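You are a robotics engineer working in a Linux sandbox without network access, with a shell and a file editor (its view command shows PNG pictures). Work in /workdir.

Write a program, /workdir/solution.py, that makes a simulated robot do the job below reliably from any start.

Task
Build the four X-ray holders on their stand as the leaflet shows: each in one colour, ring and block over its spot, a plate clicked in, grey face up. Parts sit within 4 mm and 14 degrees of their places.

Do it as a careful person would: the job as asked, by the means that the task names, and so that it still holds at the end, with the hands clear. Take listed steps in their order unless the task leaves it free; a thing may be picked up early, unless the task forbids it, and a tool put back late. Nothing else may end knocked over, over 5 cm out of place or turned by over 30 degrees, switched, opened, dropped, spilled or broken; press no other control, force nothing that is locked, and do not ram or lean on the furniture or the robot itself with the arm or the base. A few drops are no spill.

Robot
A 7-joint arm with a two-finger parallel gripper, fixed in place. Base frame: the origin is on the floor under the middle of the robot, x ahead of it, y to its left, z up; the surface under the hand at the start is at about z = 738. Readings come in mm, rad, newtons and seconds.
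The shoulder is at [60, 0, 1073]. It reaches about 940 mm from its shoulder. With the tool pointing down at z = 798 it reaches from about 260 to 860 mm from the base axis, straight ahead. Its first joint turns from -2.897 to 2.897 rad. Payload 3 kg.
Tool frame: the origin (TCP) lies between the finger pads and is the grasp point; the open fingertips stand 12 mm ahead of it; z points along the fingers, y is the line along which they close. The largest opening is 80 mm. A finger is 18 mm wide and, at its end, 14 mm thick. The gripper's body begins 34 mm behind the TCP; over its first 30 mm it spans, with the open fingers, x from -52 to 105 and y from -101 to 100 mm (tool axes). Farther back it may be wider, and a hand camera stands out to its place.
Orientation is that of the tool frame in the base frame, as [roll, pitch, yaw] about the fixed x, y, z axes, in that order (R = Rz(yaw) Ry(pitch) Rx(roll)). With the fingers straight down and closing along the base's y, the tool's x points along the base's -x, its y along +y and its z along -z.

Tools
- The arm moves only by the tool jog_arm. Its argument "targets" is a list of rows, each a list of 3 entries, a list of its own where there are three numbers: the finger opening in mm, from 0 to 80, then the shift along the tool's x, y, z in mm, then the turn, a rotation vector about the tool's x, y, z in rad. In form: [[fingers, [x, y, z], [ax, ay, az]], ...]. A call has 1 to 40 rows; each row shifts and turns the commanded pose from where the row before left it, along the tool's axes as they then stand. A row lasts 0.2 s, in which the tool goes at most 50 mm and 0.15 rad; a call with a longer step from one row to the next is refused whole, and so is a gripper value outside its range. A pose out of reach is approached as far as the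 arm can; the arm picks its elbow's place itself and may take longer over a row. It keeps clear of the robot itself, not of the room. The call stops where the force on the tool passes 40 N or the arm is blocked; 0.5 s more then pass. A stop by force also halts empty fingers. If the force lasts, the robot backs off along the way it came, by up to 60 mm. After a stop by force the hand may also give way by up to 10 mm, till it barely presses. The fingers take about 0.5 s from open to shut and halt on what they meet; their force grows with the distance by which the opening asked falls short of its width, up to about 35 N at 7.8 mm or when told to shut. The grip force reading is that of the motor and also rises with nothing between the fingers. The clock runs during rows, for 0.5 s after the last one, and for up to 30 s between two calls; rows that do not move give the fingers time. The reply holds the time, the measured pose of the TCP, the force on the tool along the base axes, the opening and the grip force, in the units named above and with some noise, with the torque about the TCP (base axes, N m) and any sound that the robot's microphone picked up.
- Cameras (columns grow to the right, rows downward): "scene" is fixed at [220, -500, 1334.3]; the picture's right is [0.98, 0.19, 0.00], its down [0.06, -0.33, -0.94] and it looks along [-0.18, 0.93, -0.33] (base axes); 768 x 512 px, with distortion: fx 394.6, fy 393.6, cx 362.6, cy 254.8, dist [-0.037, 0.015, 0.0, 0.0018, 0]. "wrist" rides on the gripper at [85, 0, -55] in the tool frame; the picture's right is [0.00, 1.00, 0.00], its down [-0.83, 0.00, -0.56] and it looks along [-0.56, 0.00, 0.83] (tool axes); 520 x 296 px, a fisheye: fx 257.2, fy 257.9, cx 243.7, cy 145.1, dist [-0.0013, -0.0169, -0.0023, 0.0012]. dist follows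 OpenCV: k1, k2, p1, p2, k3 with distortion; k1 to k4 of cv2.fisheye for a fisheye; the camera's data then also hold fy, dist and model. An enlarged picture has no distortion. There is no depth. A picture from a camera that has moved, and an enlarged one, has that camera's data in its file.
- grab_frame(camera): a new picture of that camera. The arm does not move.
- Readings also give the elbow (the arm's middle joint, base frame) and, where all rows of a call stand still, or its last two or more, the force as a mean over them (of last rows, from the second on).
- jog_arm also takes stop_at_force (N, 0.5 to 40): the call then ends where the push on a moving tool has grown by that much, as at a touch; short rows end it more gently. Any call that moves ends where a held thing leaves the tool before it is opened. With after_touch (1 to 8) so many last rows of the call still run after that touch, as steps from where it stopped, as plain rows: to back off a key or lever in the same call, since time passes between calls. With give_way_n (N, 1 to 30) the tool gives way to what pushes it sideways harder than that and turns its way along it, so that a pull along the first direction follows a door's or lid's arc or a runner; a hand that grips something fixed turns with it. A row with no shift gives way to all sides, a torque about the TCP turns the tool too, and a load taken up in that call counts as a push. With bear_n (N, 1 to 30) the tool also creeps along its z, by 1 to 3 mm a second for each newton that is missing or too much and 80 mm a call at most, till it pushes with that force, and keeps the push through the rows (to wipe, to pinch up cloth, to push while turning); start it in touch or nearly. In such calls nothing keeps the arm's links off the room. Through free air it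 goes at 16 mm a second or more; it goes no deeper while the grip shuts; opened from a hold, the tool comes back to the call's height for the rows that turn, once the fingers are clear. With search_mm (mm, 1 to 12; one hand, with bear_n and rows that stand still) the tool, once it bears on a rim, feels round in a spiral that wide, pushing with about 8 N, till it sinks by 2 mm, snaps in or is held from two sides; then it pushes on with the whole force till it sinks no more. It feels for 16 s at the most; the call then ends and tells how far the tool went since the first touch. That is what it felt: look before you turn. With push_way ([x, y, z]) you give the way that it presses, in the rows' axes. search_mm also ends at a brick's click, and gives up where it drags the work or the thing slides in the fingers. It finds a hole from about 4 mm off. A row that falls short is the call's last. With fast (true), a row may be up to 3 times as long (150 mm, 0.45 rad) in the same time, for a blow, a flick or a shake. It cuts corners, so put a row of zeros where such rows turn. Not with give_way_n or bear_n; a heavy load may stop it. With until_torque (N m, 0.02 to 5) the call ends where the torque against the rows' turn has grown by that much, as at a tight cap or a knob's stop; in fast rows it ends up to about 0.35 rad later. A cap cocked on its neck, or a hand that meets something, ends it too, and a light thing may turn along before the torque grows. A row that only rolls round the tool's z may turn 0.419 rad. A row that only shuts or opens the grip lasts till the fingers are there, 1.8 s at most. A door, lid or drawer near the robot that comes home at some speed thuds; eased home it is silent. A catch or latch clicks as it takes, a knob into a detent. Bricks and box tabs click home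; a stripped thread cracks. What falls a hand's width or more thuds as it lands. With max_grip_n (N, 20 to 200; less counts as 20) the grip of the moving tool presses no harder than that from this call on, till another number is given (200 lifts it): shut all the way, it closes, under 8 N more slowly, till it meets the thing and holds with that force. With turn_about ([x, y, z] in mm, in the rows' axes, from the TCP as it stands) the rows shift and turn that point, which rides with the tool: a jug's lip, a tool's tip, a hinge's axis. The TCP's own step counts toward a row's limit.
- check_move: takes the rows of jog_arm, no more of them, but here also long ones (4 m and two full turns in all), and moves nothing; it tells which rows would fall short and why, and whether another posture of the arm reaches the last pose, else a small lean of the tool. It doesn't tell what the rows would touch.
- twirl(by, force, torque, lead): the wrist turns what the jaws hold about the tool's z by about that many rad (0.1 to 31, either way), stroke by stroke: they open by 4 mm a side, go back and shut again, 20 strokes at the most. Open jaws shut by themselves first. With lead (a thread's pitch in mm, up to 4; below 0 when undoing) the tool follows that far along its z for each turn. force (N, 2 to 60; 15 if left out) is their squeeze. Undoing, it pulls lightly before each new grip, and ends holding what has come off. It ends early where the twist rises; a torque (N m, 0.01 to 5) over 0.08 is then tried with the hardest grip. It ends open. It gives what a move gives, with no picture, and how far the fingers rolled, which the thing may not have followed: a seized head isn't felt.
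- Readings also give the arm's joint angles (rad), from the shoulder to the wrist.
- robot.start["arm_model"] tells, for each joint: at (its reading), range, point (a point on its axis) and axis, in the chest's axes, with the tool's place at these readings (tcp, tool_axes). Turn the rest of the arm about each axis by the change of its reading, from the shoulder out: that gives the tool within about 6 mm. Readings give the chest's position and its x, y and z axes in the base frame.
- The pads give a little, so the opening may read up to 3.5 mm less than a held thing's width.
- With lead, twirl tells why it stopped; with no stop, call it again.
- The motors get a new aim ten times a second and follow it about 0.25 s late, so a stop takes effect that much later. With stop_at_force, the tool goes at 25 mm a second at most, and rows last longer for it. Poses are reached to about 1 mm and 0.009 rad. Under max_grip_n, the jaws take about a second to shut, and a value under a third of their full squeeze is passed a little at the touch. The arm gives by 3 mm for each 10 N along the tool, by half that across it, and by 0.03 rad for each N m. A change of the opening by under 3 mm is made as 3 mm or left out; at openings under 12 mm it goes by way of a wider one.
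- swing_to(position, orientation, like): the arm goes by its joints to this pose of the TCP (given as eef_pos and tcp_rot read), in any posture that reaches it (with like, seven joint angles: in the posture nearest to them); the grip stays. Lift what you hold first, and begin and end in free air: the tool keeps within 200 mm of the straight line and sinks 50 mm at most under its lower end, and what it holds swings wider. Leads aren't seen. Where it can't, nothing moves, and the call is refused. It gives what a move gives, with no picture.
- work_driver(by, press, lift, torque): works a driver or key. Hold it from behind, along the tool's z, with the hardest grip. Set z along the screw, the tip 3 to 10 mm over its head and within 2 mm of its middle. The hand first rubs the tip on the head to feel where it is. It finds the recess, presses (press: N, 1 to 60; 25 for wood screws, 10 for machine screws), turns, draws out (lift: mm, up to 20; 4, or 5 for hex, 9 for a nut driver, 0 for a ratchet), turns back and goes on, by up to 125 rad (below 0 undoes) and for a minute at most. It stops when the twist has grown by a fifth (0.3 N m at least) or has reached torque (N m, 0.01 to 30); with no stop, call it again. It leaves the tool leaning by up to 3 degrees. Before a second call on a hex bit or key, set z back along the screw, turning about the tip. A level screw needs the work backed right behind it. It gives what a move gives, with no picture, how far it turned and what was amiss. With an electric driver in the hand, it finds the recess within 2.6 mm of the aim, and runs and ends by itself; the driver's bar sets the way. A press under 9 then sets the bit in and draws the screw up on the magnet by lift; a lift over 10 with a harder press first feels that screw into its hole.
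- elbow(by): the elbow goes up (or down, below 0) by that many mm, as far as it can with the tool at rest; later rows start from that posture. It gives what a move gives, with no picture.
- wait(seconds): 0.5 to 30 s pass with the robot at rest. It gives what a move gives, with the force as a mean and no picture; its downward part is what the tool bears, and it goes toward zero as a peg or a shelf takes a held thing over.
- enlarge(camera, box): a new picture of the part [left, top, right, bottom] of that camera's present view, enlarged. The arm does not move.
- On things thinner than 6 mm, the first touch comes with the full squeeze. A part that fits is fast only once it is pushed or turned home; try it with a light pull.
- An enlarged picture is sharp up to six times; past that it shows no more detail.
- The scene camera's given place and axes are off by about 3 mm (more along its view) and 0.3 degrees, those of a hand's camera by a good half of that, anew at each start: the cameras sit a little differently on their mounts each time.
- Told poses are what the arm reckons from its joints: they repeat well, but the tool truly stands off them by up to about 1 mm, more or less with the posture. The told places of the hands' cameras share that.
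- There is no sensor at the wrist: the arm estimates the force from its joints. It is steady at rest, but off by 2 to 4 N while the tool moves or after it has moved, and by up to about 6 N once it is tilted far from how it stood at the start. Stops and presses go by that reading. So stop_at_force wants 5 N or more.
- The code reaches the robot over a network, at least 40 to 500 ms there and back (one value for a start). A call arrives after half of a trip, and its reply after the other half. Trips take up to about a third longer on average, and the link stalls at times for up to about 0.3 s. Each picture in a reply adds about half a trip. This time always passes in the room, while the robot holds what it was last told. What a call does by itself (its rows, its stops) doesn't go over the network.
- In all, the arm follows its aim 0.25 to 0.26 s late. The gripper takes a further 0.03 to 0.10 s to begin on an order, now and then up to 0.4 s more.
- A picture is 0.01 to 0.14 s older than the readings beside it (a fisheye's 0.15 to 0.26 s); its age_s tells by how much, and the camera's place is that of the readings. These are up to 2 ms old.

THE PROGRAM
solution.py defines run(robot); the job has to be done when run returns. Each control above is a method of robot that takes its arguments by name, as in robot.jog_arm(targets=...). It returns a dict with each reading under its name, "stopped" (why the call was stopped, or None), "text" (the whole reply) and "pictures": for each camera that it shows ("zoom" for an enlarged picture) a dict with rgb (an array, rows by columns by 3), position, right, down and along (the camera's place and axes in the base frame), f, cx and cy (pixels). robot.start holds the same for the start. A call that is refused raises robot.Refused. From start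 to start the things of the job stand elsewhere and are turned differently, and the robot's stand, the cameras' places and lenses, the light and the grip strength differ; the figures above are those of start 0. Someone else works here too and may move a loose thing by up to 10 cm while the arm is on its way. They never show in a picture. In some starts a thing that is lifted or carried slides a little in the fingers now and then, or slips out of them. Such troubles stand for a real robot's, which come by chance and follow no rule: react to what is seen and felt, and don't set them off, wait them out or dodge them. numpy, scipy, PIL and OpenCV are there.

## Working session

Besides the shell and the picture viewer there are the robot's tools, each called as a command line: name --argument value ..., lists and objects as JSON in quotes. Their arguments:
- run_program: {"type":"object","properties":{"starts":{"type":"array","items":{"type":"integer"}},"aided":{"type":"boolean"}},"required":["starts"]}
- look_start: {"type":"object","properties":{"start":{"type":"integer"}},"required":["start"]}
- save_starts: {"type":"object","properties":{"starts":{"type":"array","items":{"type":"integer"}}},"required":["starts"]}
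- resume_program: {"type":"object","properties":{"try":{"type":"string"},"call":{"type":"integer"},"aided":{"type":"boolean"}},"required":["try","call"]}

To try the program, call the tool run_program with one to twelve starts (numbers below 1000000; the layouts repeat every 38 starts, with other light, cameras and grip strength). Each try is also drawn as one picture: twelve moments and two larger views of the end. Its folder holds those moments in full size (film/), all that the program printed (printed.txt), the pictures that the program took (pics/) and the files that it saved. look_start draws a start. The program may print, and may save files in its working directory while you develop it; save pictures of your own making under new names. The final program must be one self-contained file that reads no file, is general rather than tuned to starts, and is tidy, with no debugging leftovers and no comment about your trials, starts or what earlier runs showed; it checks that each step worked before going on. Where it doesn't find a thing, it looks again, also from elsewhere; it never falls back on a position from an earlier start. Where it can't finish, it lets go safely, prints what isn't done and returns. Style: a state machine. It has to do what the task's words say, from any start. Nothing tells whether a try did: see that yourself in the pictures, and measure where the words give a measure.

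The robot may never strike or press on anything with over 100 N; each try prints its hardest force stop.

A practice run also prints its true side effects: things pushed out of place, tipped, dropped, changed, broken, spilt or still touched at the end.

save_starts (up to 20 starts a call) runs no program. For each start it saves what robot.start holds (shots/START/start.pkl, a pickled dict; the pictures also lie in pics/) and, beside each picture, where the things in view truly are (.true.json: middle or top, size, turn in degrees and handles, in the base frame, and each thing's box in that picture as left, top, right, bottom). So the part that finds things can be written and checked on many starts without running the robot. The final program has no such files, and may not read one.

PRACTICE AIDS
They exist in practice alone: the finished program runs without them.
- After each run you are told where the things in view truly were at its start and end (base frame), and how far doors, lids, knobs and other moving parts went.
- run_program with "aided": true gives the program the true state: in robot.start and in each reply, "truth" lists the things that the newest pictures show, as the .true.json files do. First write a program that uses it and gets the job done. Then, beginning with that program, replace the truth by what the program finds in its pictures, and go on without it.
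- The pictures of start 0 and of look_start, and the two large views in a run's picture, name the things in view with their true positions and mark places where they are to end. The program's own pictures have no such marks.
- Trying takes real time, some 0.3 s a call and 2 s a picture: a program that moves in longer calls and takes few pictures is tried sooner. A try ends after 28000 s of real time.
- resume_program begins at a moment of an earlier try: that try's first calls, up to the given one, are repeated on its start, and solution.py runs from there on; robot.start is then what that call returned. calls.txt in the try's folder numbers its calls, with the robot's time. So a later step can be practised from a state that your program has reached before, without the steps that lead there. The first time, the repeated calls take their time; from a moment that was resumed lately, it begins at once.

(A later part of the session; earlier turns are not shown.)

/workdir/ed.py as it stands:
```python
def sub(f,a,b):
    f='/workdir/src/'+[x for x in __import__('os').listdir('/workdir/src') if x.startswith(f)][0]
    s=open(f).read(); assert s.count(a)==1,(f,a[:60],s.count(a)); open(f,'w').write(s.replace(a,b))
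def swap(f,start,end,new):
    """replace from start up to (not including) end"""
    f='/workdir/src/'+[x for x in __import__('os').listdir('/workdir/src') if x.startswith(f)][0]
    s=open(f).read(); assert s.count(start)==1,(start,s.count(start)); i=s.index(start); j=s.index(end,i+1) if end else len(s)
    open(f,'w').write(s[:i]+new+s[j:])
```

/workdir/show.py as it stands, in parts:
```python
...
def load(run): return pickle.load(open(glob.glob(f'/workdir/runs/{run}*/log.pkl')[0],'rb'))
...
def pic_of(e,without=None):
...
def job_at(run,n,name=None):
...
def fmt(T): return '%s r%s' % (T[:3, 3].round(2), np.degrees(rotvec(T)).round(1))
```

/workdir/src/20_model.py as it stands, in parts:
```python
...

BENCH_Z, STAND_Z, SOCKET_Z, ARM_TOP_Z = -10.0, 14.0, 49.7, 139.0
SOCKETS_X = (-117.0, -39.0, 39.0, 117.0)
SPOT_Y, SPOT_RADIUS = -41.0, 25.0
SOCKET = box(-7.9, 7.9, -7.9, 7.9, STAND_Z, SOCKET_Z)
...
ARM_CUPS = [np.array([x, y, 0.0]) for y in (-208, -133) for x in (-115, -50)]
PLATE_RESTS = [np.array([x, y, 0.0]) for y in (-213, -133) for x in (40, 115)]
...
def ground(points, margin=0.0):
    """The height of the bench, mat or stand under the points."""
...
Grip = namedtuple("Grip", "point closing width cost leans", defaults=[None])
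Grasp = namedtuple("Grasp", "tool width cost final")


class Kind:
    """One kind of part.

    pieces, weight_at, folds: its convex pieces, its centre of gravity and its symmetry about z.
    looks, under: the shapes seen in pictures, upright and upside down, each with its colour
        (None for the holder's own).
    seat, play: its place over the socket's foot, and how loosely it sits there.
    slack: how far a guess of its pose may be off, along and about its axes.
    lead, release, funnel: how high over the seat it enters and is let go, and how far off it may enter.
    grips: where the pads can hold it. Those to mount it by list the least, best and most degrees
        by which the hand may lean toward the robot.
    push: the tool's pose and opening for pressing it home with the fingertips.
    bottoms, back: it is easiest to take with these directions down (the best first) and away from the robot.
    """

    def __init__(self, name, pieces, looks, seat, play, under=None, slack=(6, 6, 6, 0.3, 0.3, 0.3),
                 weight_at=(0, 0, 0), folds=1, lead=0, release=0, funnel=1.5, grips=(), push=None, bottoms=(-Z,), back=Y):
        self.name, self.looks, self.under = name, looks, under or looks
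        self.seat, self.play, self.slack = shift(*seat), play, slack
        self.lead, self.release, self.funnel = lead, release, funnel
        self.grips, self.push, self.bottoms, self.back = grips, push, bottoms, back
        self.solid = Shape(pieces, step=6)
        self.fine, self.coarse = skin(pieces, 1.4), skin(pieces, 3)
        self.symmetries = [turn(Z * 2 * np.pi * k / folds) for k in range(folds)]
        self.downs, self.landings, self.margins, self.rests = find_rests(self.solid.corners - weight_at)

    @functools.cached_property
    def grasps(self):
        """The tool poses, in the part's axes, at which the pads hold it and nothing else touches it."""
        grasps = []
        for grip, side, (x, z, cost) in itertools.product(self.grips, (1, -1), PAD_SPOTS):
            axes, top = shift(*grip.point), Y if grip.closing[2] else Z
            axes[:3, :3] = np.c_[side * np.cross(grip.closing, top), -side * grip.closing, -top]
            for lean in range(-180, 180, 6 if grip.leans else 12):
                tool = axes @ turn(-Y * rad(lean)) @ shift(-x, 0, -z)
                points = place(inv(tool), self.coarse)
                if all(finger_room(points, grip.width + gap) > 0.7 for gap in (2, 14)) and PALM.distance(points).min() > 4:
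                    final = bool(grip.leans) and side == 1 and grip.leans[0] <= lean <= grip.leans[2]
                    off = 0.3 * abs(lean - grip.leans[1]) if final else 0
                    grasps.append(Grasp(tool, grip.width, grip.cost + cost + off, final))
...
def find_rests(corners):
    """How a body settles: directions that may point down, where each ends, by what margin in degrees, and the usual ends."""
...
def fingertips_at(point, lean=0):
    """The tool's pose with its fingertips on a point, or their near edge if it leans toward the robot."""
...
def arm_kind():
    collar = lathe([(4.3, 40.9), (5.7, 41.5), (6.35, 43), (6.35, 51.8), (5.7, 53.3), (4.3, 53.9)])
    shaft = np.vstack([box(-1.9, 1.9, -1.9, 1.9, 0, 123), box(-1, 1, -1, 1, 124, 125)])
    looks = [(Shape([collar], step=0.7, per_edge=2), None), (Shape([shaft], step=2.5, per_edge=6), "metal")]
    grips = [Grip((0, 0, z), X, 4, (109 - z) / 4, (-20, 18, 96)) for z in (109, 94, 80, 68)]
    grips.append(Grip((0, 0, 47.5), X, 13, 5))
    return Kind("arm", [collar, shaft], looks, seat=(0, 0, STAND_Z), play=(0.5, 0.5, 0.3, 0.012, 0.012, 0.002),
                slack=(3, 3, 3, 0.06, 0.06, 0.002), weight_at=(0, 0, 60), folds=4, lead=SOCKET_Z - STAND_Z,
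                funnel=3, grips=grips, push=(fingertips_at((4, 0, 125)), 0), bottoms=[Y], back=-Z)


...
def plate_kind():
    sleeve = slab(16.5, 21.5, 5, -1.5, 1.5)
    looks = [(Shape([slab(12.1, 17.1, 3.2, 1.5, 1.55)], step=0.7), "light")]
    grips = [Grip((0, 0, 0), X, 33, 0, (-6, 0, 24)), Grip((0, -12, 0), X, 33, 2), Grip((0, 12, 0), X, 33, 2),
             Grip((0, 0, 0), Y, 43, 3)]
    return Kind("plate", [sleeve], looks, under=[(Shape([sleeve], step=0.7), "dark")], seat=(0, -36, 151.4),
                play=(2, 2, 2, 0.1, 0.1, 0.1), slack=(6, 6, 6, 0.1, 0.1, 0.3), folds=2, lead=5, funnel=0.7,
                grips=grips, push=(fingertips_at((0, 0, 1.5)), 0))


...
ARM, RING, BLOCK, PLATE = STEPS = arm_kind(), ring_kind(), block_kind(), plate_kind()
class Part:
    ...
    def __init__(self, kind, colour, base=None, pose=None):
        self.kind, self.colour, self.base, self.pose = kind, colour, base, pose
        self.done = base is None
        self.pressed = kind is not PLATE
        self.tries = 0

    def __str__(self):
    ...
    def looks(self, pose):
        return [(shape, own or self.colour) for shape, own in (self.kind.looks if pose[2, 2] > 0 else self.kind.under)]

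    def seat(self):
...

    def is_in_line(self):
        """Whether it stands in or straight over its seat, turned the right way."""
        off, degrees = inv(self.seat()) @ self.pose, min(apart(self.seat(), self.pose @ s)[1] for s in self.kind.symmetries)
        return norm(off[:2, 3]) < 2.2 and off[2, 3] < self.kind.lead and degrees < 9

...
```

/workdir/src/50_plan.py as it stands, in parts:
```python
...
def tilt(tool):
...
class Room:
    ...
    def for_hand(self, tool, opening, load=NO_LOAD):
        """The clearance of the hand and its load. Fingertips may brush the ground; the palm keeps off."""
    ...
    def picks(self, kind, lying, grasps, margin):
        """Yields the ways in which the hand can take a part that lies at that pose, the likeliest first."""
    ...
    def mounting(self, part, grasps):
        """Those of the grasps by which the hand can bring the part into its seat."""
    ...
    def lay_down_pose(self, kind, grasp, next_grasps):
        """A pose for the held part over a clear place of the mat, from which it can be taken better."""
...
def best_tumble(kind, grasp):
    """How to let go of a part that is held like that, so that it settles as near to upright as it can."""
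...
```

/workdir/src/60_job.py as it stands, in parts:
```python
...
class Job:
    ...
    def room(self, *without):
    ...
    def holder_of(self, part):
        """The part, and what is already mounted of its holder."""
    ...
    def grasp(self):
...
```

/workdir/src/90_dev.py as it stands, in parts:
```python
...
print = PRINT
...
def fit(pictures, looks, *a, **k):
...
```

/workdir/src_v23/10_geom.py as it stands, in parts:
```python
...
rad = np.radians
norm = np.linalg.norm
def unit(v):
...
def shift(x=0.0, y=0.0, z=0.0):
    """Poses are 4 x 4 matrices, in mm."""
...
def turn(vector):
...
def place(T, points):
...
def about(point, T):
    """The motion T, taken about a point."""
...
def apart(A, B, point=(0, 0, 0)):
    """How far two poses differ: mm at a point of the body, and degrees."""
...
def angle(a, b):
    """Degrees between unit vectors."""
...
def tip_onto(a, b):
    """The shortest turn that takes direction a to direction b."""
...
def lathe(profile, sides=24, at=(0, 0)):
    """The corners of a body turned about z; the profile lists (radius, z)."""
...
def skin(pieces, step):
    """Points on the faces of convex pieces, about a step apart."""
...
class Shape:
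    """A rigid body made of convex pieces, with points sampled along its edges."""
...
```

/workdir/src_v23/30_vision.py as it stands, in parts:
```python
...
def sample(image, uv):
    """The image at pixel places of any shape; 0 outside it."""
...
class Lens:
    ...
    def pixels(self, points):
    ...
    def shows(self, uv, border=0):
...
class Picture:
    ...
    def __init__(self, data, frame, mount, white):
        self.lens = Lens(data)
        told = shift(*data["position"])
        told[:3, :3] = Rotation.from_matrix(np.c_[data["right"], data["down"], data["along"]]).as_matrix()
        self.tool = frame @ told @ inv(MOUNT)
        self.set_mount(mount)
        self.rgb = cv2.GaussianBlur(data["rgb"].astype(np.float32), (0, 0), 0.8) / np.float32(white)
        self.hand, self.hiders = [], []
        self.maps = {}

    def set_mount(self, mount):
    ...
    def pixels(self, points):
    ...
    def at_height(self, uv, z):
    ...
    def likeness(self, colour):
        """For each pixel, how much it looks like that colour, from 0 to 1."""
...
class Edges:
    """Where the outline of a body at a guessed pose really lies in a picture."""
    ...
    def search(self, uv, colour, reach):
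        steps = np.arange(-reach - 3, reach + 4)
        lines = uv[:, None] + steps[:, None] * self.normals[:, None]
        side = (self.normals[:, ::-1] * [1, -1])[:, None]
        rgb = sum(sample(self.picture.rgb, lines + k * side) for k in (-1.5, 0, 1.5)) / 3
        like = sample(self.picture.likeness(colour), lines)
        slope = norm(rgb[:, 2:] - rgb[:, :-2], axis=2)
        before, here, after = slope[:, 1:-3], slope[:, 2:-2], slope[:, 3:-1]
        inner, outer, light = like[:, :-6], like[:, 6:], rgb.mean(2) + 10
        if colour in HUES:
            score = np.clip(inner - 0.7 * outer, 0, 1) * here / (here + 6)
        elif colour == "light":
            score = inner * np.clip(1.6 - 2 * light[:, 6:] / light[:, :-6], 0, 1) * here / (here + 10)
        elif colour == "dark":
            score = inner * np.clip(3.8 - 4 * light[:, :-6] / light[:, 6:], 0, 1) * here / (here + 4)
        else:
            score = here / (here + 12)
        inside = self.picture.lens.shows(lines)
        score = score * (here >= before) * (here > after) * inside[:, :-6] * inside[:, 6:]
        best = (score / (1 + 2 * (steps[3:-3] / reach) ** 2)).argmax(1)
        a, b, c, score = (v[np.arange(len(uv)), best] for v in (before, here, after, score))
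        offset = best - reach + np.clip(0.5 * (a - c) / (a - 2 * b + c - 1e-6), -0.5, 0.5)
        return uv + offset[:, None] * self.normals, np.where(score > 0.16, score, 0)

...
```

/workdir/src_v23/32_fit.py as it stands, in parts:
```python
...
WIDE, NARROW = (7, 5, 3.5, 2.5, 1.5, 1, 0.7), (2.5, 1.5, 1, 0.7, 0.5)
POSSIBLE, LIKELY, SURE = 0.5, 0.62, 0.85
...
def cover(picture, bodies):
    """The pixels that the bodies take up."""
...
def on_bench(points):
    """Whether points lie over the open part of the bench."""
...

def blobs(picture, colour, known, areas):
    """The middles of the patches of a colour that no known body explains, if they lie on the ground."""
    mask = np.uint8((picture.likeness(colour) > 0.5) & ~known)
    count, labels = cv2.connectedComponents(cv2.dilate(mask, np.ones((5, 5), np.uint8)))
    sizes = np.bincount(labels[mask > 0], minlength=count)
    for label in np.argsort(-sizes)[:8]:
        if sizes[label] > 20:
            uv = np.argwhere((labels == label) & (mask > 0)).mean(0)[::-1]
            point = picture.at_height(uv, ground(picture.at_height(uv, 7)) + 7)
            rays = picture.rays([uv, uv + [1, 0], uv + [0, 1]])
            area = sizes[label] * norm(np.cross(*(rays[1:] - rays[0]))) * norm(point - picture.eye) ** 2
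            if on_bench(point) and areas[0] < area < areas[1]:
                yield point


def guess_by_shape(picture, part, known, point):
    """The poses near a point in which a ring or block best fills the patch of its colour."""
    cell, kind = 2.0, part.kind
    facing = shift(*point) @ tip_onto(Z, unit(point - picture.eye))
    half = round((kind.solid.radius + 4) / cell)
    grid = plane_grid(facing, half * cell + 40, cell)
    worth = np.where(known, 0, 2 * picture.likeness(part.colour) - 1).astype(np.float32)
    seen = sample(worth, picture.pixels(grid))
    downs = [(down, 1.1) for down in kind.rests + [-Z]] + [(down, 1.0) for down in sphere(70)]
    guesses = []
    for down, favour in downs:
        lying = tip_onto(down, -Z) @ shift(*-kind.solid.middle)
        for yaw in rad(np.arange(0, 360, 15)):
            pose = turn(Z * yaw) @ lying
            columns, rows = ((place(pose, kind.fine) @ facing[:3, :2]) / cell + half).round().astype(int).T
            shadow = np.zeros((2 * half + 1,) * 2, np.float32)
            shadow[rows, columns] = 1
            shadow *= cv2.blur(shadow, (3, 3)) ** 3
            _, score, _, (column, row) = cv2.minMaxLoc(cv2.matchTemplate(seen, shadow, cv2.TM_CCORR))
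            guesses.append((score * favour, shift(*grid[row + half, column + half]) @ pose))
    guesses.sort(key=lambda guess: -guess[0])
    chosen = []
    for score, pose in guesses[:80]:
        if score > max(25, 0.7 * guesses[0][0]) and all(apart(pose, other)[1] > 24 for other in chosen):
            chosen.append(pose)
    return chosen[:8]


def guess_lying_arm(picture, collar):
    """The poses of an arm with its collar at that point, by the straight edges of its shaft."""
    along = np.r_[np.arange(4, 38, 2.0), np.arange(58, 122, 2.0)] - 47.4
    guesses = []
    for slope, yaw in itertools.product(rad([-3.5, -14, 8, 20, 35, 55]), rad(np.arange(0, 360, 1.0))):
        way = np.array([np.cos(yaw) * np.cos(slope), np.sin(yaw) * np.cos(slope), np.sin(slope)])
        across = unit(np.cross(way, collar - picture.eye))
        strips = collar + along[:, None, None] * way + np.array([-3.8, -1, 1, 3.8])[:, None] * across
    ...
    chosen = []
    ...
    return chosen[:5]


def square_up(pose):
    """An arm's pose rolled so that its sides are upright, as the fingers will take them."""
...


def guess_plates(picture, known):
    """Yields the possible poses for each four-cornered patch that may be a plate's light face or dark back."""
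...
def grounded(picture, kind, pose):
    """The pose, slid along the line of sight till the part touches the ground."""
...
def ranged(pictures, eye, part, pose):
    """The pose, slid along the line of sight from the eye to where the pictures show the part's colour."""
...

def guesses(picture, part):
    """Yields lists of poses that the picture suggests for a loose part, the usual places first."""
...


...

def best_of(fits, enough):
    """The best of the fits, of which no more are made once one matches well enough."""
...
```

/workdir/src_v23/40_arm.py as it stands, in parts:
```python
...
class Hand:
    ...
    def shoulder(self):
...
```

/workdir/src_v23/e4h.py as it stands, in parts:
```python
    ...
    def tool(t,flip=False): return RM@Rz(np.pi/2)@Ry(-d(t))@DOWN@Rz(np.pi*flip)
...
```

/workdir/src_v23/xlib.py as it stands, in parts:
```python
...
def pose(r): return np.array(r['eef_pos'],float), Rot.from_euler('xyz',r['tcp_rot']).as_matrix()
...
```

```bash
cd /workdir && f=runs/024_start5/detail.txt; sed -n '82,101p;566,574p' $f | cut -c1-200; sed -n '845,853p' runs/024_start5/calls.txt | cut -c1-330;  grep -n "PLAN, the green holder's plate" -B10 $f | head -30 | cut -c1-170; ./py show.py 024_start5 39,199,200,216,217,223 3 0.8
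```

```text
ALIGN the orange holder's arm calls 137-142 t214 cpu 2.3
    fit orange arm pics [39] x75 share 0.82 n164 [-39.67  -3.21  58.62] r[-1.3  0.3 -0.1]
    fit orange socket pics [39] x1 share 1.00 n64 [-38.62   0.06   0.01] r[ 0.   0.  -0.1]
    held vs grasp [ -0.44  -2.92 -13.05] r[-1.1  0.3  0.1] seat [-38.61   0.06  14.01] r[ 0.   0.  -0.1] now [-37.86  -0.01  52.25] r[-1.3  0.1 -0.1]
    TRUTH [-37.1   4.1 110.2] tilt 0 mine [-37.7   1.4 114.7]
    #143 jog_arm t215.2 at [-38.    1.1 162.9] F[2.3 0.6 2. ] w2.8 stopped in row 6: the force on the tool changed by as much as was asked; the commanded pose now lies on the row's line, as far along 
    #144 jog_arm t216.2 at [-38.    1.  162.8] F[ 2.3 -0.3  5.3] w2.8  
    #145 jog_arm t217.2 at [-38.    1.2 162.7] F[ 2.3 -1.7  9.8] w2.8  
    #146 jog_arm t218.1 at [-38.1   1.5 162.6] F[ 2.4 -2.  12.7] w2.8  
    #147 jog_arm t219.1 at [-38.    2.3 162.5] F[ 1.9 -2.4 13.6] w2.8  
    #148 jog_arm t220.0 at [-37.7   1.7 161.4] F[ 1.3 -0.6 18.9] w2.8  
    #149 jog_arm t221.0 at [-38.4   1.9 160.2] F[ 2.5  0.6 20.7] w2.8  
    #150 jog_arm t221.9 at [-37.9   1.9 155.1] F[ 1.4 -0.6 15.8] w2.8  
    #151 jog_arm t222.9 at [-38.4   1.6 150. ] F[ 2.8 -2.  11.6] w2.8  
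    #152 jog_arm t223.9 at [-38.3   1.6 145.8] F[ 1.5 -1.7  9.3] w2.8  
    #153 jog_arm t224.8 at [-38.3   1.4 143.5] F[ 1.  -2.4 11.1] w2.8  
    #154 jog_arm t225.6 at [-38.2   0.6 143.2] F[ 1.6 -1.4  1.6] w2.8  
    #155 jog_arm t226.9 at [-38.2   0.6 143.2] F[1.6 1.3 1.8] w12.7  
    #156 jog_arm t227.9 at [-38.1   0.8 173.4] F[1.5 0.7 0.4] w12.7  
INSERT the orange holder's arm calls 142-156 t228 cpu 0.0
GRASP the orange holder's block calls 840-846 t1262 cpu 0.1
    fit orange block pics [198] x1 share 1.00 n241 [ 137.71 -191.81    2.61] r[27.  13.9 54.6]
!!   CHAOS #850 drops the orange holder's block at [-39.   3. 188.], w 0.0
CARRY the orange holder's block calls 846-850 t1270 cpu 0.8
!! CARRY, the orange holder's block: the arm stopped on its way
    #852 jog_arm t1272.7 at [-39.3   8.1 209.1] F[ 2.7 -0.7  0. ] w9.9  ['out of reach, approached as far as the arm can: row 2 (row 2: the arm is stretched; short by 8.0 mm and 0.0 rad)']
RECOVER the orange holder's block calls 850-852 t1273 cpu 0.0
LOCATE the orange holder's block calls 852-852 t1273 cpu 0.0
    TRUTH [-38.4 -27.7 133.2] tilt 2 mine None
845 1260.7 s jog_arm
846 1262.0 s jog_arm
847 1263.8 s jog_arm
848 1267.3 s swing_to
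849 1268.5 s jog_arm
850 1270.4 s jog_arm
851 1271.8 s jog_arm
852 1272.7 s jog_arm
853 1275.2 s swing_to
713-    fit teal block pics [268, 269] x1 share 0.96 n234 [-116.     -0.64  116.71] r[1.9 0.8 0.5]
714-    fit light plate pics [268, 269] x1 share 1.00 n308 [-115.27  -37.76  150.26] r[2.1 1.6 0.6]
715-    TRUTH [-114.1  -37.3  149.2] tilt 3 mine [-115.3  -37.8  150.3]
716-LOCATE the green holder's plate calls 1127-1133 t1679 cpu 0.9
717-    fit light plate pics [270, 271] x1 share 0.48 n292 [ 113.3  -134.06    6.06] r[-1.2  0.4  0.1]
718-    fit light plate pics [271] x26 share 1.00 n154 [  94.09 -135.59    5.47] r[  0.5 -18.5   1. ]
719-    fit light plate pics [271, 270] x7 share 1.00 n308 [  94.41 -136.16    6.88] r[ -0.2 -18.9   1.2]
720-    TRUTH [  96.3 -136.3    5.2] tilt 19 mine [  94.4 -136.2    6.9]
721-PLAN the green holder's plate calls 1133-1133 t1679 cpu 2.1
722-    pick cost 0.7 opening 47 tilt 0 pad [0.  0.  3.5] dir [ 0.  0. -1.] tumble False
723:!! PLAN, the green holder's plate: there is no room to grip it
724-RECOVER the green holder's plate calls 1133-1135 t1684 cpu 0.0
725-LOCATE the green holder's plate calls 1135-1141 t1690 cpu 0.2
726-    fit light plate pics [272, 273] x1 share 1.00 n308 [  94.39 -136.1     6.99] r[ -0.5 -19.2   1.2]
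727-    TRUTH [  96.3 -136.3    5.2] tilt 19 mine [  94.4 -136.1    7. ]
728-PLAN the green holder's plate calls 1141-1141 t1690 cpu 2.0
729-    pick cost 0.7 opening 47 tilt 0 pad [0.  0.  3.5] dir [ 0.  0. -1.] tumble False
730:!! PLAN, the green holder's plate: there is no room to grip it
731-RECOVER the green holder's plate calls 1141-1143 t1695 cpu 0.0
732-LOCATE the green holder's plate calls 1143-1149 t1703 cpu 0.2
733-    fit light plate pics [274, 275] x1 share 1.00 n308 [  94.53 -136.1     7.11] r[ -0.4 -18.5   1.2]
734-    TRUTH [  96.3 -136.3    5.2] tilt 19 mine [  94.5 -136.1    7.1]
735-PLAN the green holder's plate calls 1149-1149 t1703 cpu 2.1
736-    pick cost 0.7 opening 47 tilt 0 pad [0.  0.  3.5] dir [ 0.  0. -1.] tumble False
737:!! PLAN, the green holder's plate: there is no room to grip it
738-RECOVER the green holder's plate calls 1149-1151 t1708 cpu 0.0
739-LOCATE the green holder's plate calls 1151-1157 t1714 cpu 0.2
740-    fit light plate pics [276, 277] x1 share 1.00 n308 [  94.16 -136.16    6.29] r[ -0.1 -18.8   1.1]
741-    TRUTH [  96.3 -136.3    5.2] tilt 19 mine [  94.2 -136.2    6.3]
742-PLAN the green holder's plate calls 1157-1157 t1714 cpu 2.2
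```

View /workdir/tmp/a.png

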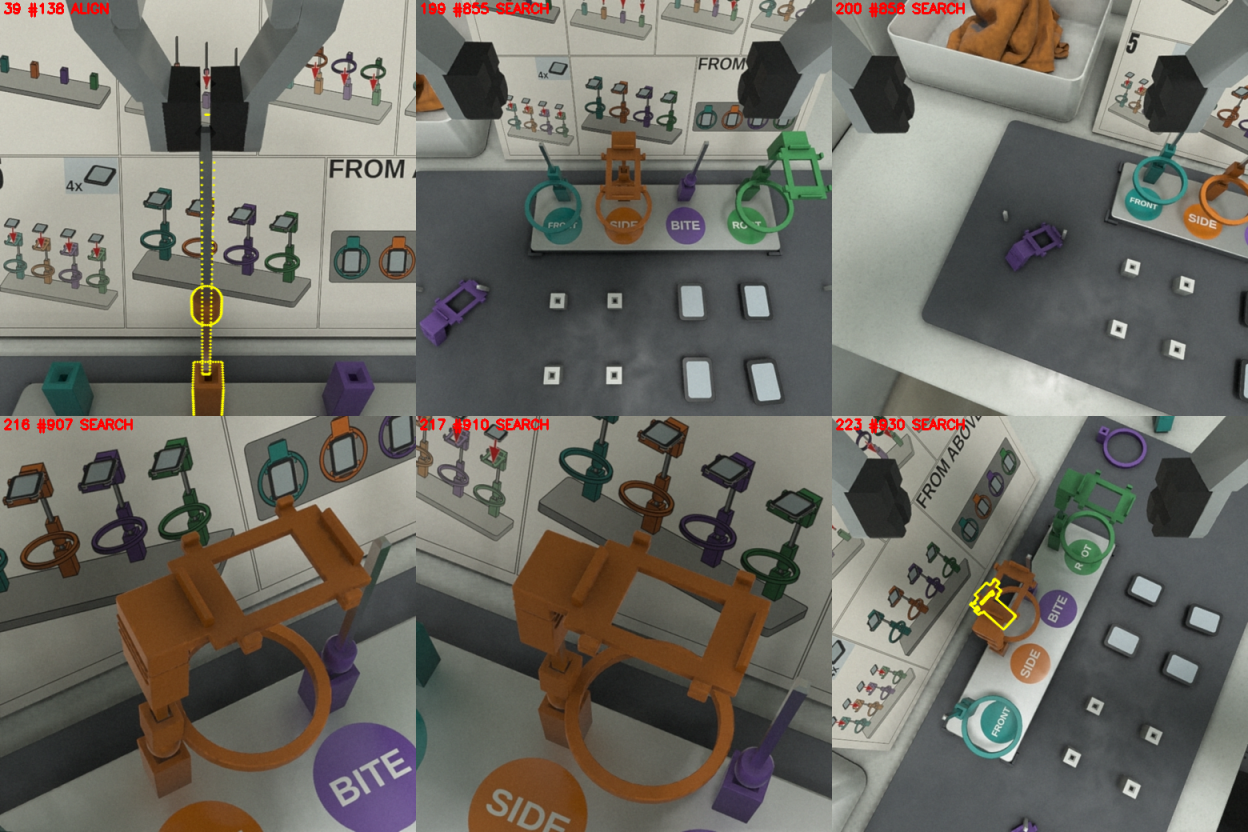

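```bash
cd /workdir && cat > tmp/t.py <<'EOF'
from show import *
np.set_printoptions(precision=2,suppress=True,linewidth=200)
for run,n in (('024_start5',1133),('024_start4',916),('024_start4',936)):
    j=job_at(run,n,'PLAN'); part=j.part; kind=part.kind; room=j.room(part)
    print(part,fmt(part.pose),'shoulder',j.hand.shoulder())
    G=j.room(*j.holder_of(part)).mounting(part,[g for g in kind.grasps if g.final]); print('final',len(G),'of',sum(g.final for g in kind.grasps),len(kind.grasps))
    others=[g._replace(cost=2*g.cost+best_tumble(kind,g).cost,final=False) for g in kind.grasps if min(tilt(part.pose@s@g.tool) for s in kind.symmetries)<75]
    for p in itertools.islice(room.picks(kind,part.pose,others,1.2),4):
        t=best_tumble(kind,p.grasp); print('  ',round(p.cost),place(p.grasp.tool,5*Z),p.grasp.tool[:3,2],p.grasp.width,t.down,t.landing,t.drop,room.lay_down_pose(kind,p.grasp,G) is not None)
    g=[g for g in kind.grasps if g.width==43]; print(len(g), max([room.for_hand(part.pose@x.tool,48) for x in g]))
EOF
./py tmp/t.py
```

```text
the green holder's plate [  94.41 -136.16    6.88] r[ -0.2 -18.9   1.2] shoulder [ -41.78 -724.43  320.16]
final 48 of 48 2392
480 -0.8045332137811272
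the purple holder's plate [ 267.86 -145.81    0.35] r[  -2.2 -179.9    1.3] shoulder [  11.56 -784.59  318.65]
final 48 of 48 2392
   598 [  0. -20.  -6.] [0. 0. 1.] 33 [-0.  0.  1.] [-0.  0.  1.] 0.0 True
   598 [ 0. 20. -6.] [ 0. -0.  1.] 33 [-0.  0.  1.] [-0.  0.  1.] 0.0 True
   600 [  0. -20.  -6.] [ 0. -0.  1.] 33 [-0.  0.  1.] [-0.  0.  1.] 0.0 True
   600 [ 0. 20. -6.] [0. 0. 1.] 33 [-0.  0.  1.] [-0.  0.  1.] 0.0 True
480 0.5676507707673537
the purple holder's plate [ 188.72 -231.52    1.24] r[ 29.1 176.   -1.8] shoulder [  11.56 -784.59  318.65]
final 48 of 48 2392
   600 [-8.  0. -6.] [0. 0. 1.] 43 [-0.  0.  1.] [-0.  0.  1.] 0.0 True
   600 [ 8.  0. -6.] [-0.  0.  1.] 43 [-0.  0.  1.] [-0.  0.  1.] 0.0 True
   602 [-8.  0. -6.] [-0.  0.  1.] 43 [-0.  0.  1.] [-0.  0.  1.] 0.0 True
   602 [ 8.  0. -6.] [0. 0. 1.] 43 [-0.  0.  1.] [-0.  0.  1.] 0.0 True
480 1.418175549198254
```

```bash
cd /workdir && cat > tmp/t.py <<'EOF'
from show import *
np.set_printoptions(precision=2,suppress=True,linewidth=200)
def stats(p,shape,T,spread):
    e=Edges(p,shape,'metal',T,0.7,p.hiders+[(ARM.looks[0][0],T)]); 
    if len(e.uv)<30: return None
    uv=p.pixels(place(T,e.points)); tol=(0.4+0.7/e.scale)*e.scale; reach=int(np.ceil(tol))
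    steps=np.arange(-reach-3,reach+4); lines=uv[:,None]+steps[:,None]*e.normals[:,None]; side=(e.normals[:,::-1]*[1,-1])[:,None]
    rgb=sum(sample(p.rgb,lines+k*side) for k in np.linspace(-spread,spread,5))/5
    slope=norm(rgb[:,2:]-rgb[:,:-2],axis=2); b,h,a=slope[:,1:-3],slope[:,2:-2],slope[:,3:-1]
    return (h*(h>=b)*(h>a)*(np.abs(steps[3:-3])<=tol+.3)).max(1)
for run in ('024_start4','024_start5','015_start1','015_start3'):
  L=load(run)['log']
  for spread in (1.5,6):
    S={}
    for e in L:
        f=[x for x in e['fits'] if x[0]=='arm' and x[3]>.85 and x[4]>100]
        if not f or (run=='024_start4' and f[0][1]=='green'): continue
        k,c,T,s,n=max(f,key=lambda x:x[3]*x[4]); p=pic_of(e,[c+' arm']); key='up' if T[2,2]>.9 else 'lying'
        side=unit(np.cross(T[:3,2],T[:3,3]-p.eye))
        for name,TT in ((key,T),('false',shift(*side*9)@T)):
            v=stats(p,ARM.looks[1][0],TT,spread)
            if v is not None: S.setdefault(name,[]).append([(v>t).mean() for t in (2.3,3.5,5,7,10)])
    print(run,spread,{k:(len(v),np.mean(v,0),np.min(v,0)) if k!='false' else np.mean(v,0) for k,v in S.items()})
EOF
./py tmp/t.py | sed 's/array//g'
```

```text
024_start4 1.5 {'up': (38, ([0.97, 0.95, 0.94, 0.91, 0.87]), ([0.81, 0.65, 0.59, 0.55, 0.5 ])), 'false': ([0.67, 0.45, 0.29, 0.23, 0.2 ]), 'lying': (8, ([0.91, 0.88, 0.86, 0.84, 0.82]), ([0.65, 0.63, 0.59, 0.57, 0.57]))}
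024_start4 6 {'up': (38, ([0.95, 0.94, 0.92, 0.89, 0.83]), ([0.68, 0.65, 0.64, 0.52, 0.32])), 'false': ([0.47, 0.33, 0.28, 0.25, 0.21]), 'lying': (8, ([0.87, 0.86, 0.85, 0.83, 0.81]), ([0.53, 0.53, 0.52, 0.52, 0.52]))}
024_start5 1.5 {'up': (40, ([0.96, 0.94, 0.93, 0.91, 0.89]), ([0.74, 0.54, 0.52, 0.46, 0.46])), 'false': ([0.55, 0.34, 0.24, 0.2 , 0.18]), 'lying': (25, ([0.94, 0.93, 0.91, 0.9 , 0.89]), ([0.78, 0.72, 0.71, 0.65, 0.61]))}
024_start5 6 {'up': (40, ([0.94, 0.93, 0.91, 0.9 , 0.87]), ([0.7 , 0.61, 0.54, 0.54, 0.54])), 'false': ([0.42, 0.3 , 0.24, 0.21, 0.18]), 'lying': (25, ([0.92, 0.91, 0.9 , 0.9 , 0.88]), ([0.74, 0.67, 0.66, 0.63, 0.58]))}
015_start1 1.5 {'up': (49, ([0.97, 0.96, 0.95, 0.93, 0.9 ]), ([0.85, 0.8 , 0.8 , 0.74, 0.56])), 'false': ([0.55, 0.38, 0.3 , 0.27, 0.24])}
015_start1 6 {'up': (49, ([0.96, 0.95, 0.94, 0.92, 0.89]), ([0.77, 0.76, 0.74, 0.74, 0.57])), 'false': ([0.48, 0.38, 0.33, 0.3 , 0.26])}
015_start3 1.5 {'up': (45, ([0.94, 0.93, 0.92, 0.9 , 0.87]), ([0.59, 0.55, 0.55, 0.55, 0.5 ])), 'false': ([0.4 , 0.32, 0.28, 0.26, 0.23])}
015_start3 6 {'up': (45, ([0.93, 0.92, 0.9 , 0.89, 0.85]), ([0.61, 0.59, 0.59, 0.59, 0.55])), 'false': ([0.41, 0.35, 0.31, 0.27, 0.24])}
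```

```bash
cd /workdir && cat > tmp/e.py <<'EOF'
from ed import *
# ---- model
swap('20','class Kind:','    @functools.cached_property','''class Kind:
    """One kind of part.

    pieces, weight_at, folds: its convex pieces, its centre of gravity and its symmetry about z.
    looks: the shapes seen in pictures, each with its colour (None for the holder's own).
    fallen: beyond how many degrees of tilt it has other looks, those looks, and the poses that then look alike.
    stores: the fixed places that are made to hold it.
    seat, play: its place over the socket's foot, and how loosely it sits there.
    slack: how far a guess of its pose may be off, along and about its axes.
    lead, release, funnel: how high over the seat it enters and is let go, and how far off it may enter.
    grips: where the pads can hold it. Those to mount it by list the least, best and most degrees
        by which the hand may lean toward the robot.
    push: the tool's pose and opening for pressing it home with the fingertips.
    bottoms, back: it is easiest to take with these directions down (the best first) and away from the robot.
    """

    def __init__(self, name, pieces, looks, seat, play, fallen=Fallen(180, [], []), stores=(),
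                 slack=(6, 6, 6, 0.3, 0.3, 0.3), weight_at=(0, 0, 0), folds=1, lead=0, release=0, funnel=1.5,
                 grips=(), push=None, bottoms=(-Z,), back=Y):
        self.name, self.looks, self.fallen, self.stores = name, looks, fallen, [shift(*at) for at in stores]
        self.seat, self.play, self.slack, self.weight_at = shift(*seat), play, slack, weight_at
        self.lead, self.release, self.funnel = lead, release, funnel
        self.grips, self.push, self.bottoms, self.back = grips, push, bottoms, back
        self.solid = Shape(pieces, step=6)
        self.fine, self.coarse = skin(pieces, 1.4), skin(pieces, 3)
        self.symmetries = [turn(Z * 2 * np.pi * k / folds) for k in range(folds)]
        self.downs, self.landings, self.margins, self.rests = find_rests(self.solid.corners - weight_at)

    def has_fallen(self, pose):
        return angle(pose[:3, 2], Z) > self.fallen.tilt

''')
sub('20','''Grasp = namedtuple("Grasp", "tool width cost final")
''','''Grasp = namedtuple("Grasp", "tool width cost final")
Fallen = namedtuple("Fallen", "tilt looks twins")
''')
sub('20','BENCH_Z, STAND_Z, SOCKET_Z, ARM_TOP_Z = -10.0, 14.0, 49.7, 139.0\n','BENCH_Z, STAND_Z, SOCKET_Z, ARM_TOP_Z = -10.0, 14.0, 49.7, 139.0\nCOLLAR = 47.4 * Z\n')
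sub('20','''    return Kind("arm", [collar, shaft], looks, seat=(0, 0, STAND_Z), play=(0.5, 0.5, 0.3, 0.012, 0.012, 0.002),
''','''    rolled = Shape([lathe([(2.3, 0), (2.3, 124.5)], 12)], step=2.5)
    return Kind("arm", [collar, shaft], looks, seat=(0, 0, STAND_Z), play=(0.5, 0.5, 0.3, 0.012, 0.012, 0.002),
                fallen=Fallen(20, [looks[0], (rolled, "metal")], [about(COLLAR, turn(Y * np.pi))]),
                stores=ARM_CUPS + [(x, 0, STAND_Z) for x in SOCKETS_X],
''')
sub('20','''    return Kind("plate", [sleeve], looks, under=[(Shape([sleeve], step=0.7), "dark")], seat=(0, -36, 151.4),
                play=(2, 2, 2, 0.1, 0.1, 0.1), slack=(6, 6, 6, 0.1, 0.1, 0.3), folds=2, lead=5, funnel=0.7,
                grips=grips, push=(fingertips_at((0, 0, 1.5)), 0))''','''    return Kind("plate", [sleeve], looks, seat=(0, -36, 151.4), play=(2, 2, 2, 0.1, 0.1, 0.1),
                fallen=Fallen(90, [(Shape([sleeve], step=0.7), "dark")], []),
                stores=[rest + 10.4 * Z for rest in PLATE_RESTS], slack=(6, 6, 6, 0.1, 0.1, 0.3), folds=2, lead=5,
                funnel=0.7, grips=grips, push=(fingertips_at((0, 0, 1.5)), 0))''')
sub('20','''        return [(shape, own or self.colour) for shape, own in (self.kind.looks if pose[2, 2] > 0 else self.kind.under)]
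''','''        looks = self.kind.fallen.looks if self.kind.has_fallen(pose) else self.kind.looks
        return [(shape, own or self.colour) for shape, own in looks]
''')
sub('20','''        self.pressed = kind is not PLATE
        self.tries = 0
''','''        self.latched = kind is not PLATE
        self.tries = self.misses = self.presses = 0
''')
sub('20','''    def is_in_line(self):''','''    def is_stored(self):
        return any(apart(self.pose, store)[0] < 4 for store in self.kind.stores)

    def is_in_line(self):''')
# ---- edges
sub('30','''np.clip(3.8 - 4 * light[:, :-6] / light[:, 6:], 0, 1) * here / (here + 4)''','''np.clip(7.7 - 8 * light[:, :-6] / light[:, 6:], 0, 1) * here / (here + 4)''')
sub('30','''            score = here / (here + 12)''','''            score = (here - 3) / (here + 8)''')
sub('30','''        self.maps = {}
''','''        self.maps = {}
''')
# ---- search
swap('32','def blobs(','def guess_by_shape','''def blobs(picture, others, colour, areas):
    """The middles of the patches of a colour that no known body explains, at the height that the other pictures tell."""
    mask, *masks = (np.uint8((p.likeness(colour) > 0.5) & ~cover(p, p.hiders)) for p in [picture] + others)
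    count, labels = cv2.connectedComponents(cv2.dilate(mask, np.ones((5, 5), np.uint8)))
    sizes, heights = np.bincount(labels[mask > 0], minlength=count), np.arange(BENCH_Z, 180, 2)
    for label in np.argsort(-sizes)[:8]:
        if sizes[label] <= 20:
            return
        pixels = np.argwhere((labels == label) & (mask > 0))[:, ::-1]
        uv = pixels.mean(0)
        lying = ground(picture.at_height(uv, 7)) + 7
        layers = picture.at_height(pixels[::1 + len(pixels) // 200], heights[:, None, None])
        scores = sum((sample(m, p.pixels(layers)).mean(1) for p, m in zip(others, masks)), -np.abs(heights - lying) / 2000)
        raised = [heights[scores.argmax()]] if scores.max() > 0.3 and heights[scores.argmax()] > lying + 4 else []
        for height in raised + [lying]:
            point, rays = picture.at_height(uv, height), picture.rays([uv, uv + [1, 0], uv + [0, 1]])
            area = sizes[label] * norm(np.cross(*(rays[1:] - rays[0]))) * norm(point - picture.eye) ** 2
            if on_bench(point) and areas[0] < area < areas[1]:
                yield point


''')
sub('32','def guess_by_shape(picture, part, known, point):','def guess_by_shape(picture, part, point):')
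sub('32','np.where(known, 0, 2 * picture','np.where(cover(picture, picture.hiders), 0, 2 * picture')
swap('32','def guess_lying_arm','def square_up','''def guess_lying_arm(pictures, collar):
    """The poses of an arm with its collar at that point, by the straight edges of its shaft."""
    slopes, yaws = (a.ravel() for a in np.meshgrid(rad(np.arange(3, 80, 7)), rad(np.arange(0, 360, 1.5))))
    ways = np.c_[np.cos(yaws) * np.cos(slopes), np.sin(yaws) * np.cos(slopes), np.sin(slopes)]
    shafts, scores = collar + ways[:, None] * np.r_[-45:-9:3, 12:46:3][:, None], -0.01 * slopes
    for picture in pictures:
        across = unit(np.cross(ways, collar - picture.eye))[:, None]
        left, a, b, right = (np.log(sample(picture.rgb, picture.pixels(shafts + k * across)).mean(-1) + 10)
                             for k in (-4, -1, 1, 4))
        contrast = np.maximum(*(np.minimum(np.abs(inner - left), np.abs(inner - right)) for inner in (a, b)))
        scores = scores + np.minimum(contrast, 0.15).mean(1)
    chosen = []
    for way in ways[np.argsort(-scores)[:150]]:
        if all(8 < angle(way, other) < 172 for other in chosen):
            chosen.append(way)
    return [square_up(shift(*collar) @ tip_onto(Z, way) @ shift(*-COLLAR)) for way in chosen[:6]]


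''')
swap('32','def guesses(picture, part):','def best_of','''def guesses(picture, others, part):
    """Yields a list of likely poses for each place where the picture seems to show a loose part."""
    kind = part.kind
    if kind is ARM:
        for point in blobs(picture, others, part.colour, (50, 330)):
            yield guess_lying_arm([picture] + others, point)
    elif kind is PLATE:
        yield from guess_plates(picture, cover(picture, [body for body in picture.hiders if body[0] is kind.solid]))
    else:
        for point in blobs(picture, others, part.colour, (250, 6000)):
            poses = guess_by_shape(picture, part, point)
            yield poses if point[2] > ground(point) + 30 else [grounded(picture, kind, pose) for pose in poses]


def fit_loose(pictures, part, pose):
    twins = [pose @ twin for twin in part.kind.fallen.twins if part.kind.has_fallen(pose)]
    return max((fit(pictures, part.looks(pose), start, part.kind.slack) for start in [pose] + twins), key=merit)


def fit_seated(pictures, part):
    seat = part.seat()
    return fit(pictures, part.looks(seat), seat, part.kind.play, (3.5,) + NARROW, seat)


def fit_again(pictures, part, pose):
    """Refines a pose that has been measured before."""
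    return fit(pictures, part.looks(pose), pose, (0.6, 0.6, 0.3, 0.008, 0.008, 0.008), NARROW,
               shift(*place(pose, part.kind.looks[0][0].middle)))


def finds(pictures, part):
    """Yields fits of a loose part to all the pictures: at its usual places, then where one of them seems to show it."""
    taken = [pose for shape, pose in pictures[0].hiders if shape is part.kind.solid]
    for pose in part.kind.stores + ([part.seat()] if part.base.done else []):
        in_view = any(picture.lens.shows(picture.pixels(place(pose, part.kind.weight_at)), 30) for picture in pictures)
        if in_view and all(apart(pose, other)[0] > 25 for other in taken):
            yield fit_loose(pictures, part, pose)
    for picture in pictures:
        for poses in guesses(picture, [other for other in pictures if other is not picture], part):
            fits = sorted((fit_loose([picture], part, pose) for pose in poses), key=merit, reverse=True)
            for k, seen in enumerate(fits):
                if seen.share > POSSIBLE and all(sum(apart(seen.pose, other.pose)) > 12 for other in fits[:k]):
                    yield fit_loose(pictures, part, ranged(pictures, picture.eye, part, seen.pose))


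''')
EOF
./py tmp/e.py
```

```text
(no output)
```

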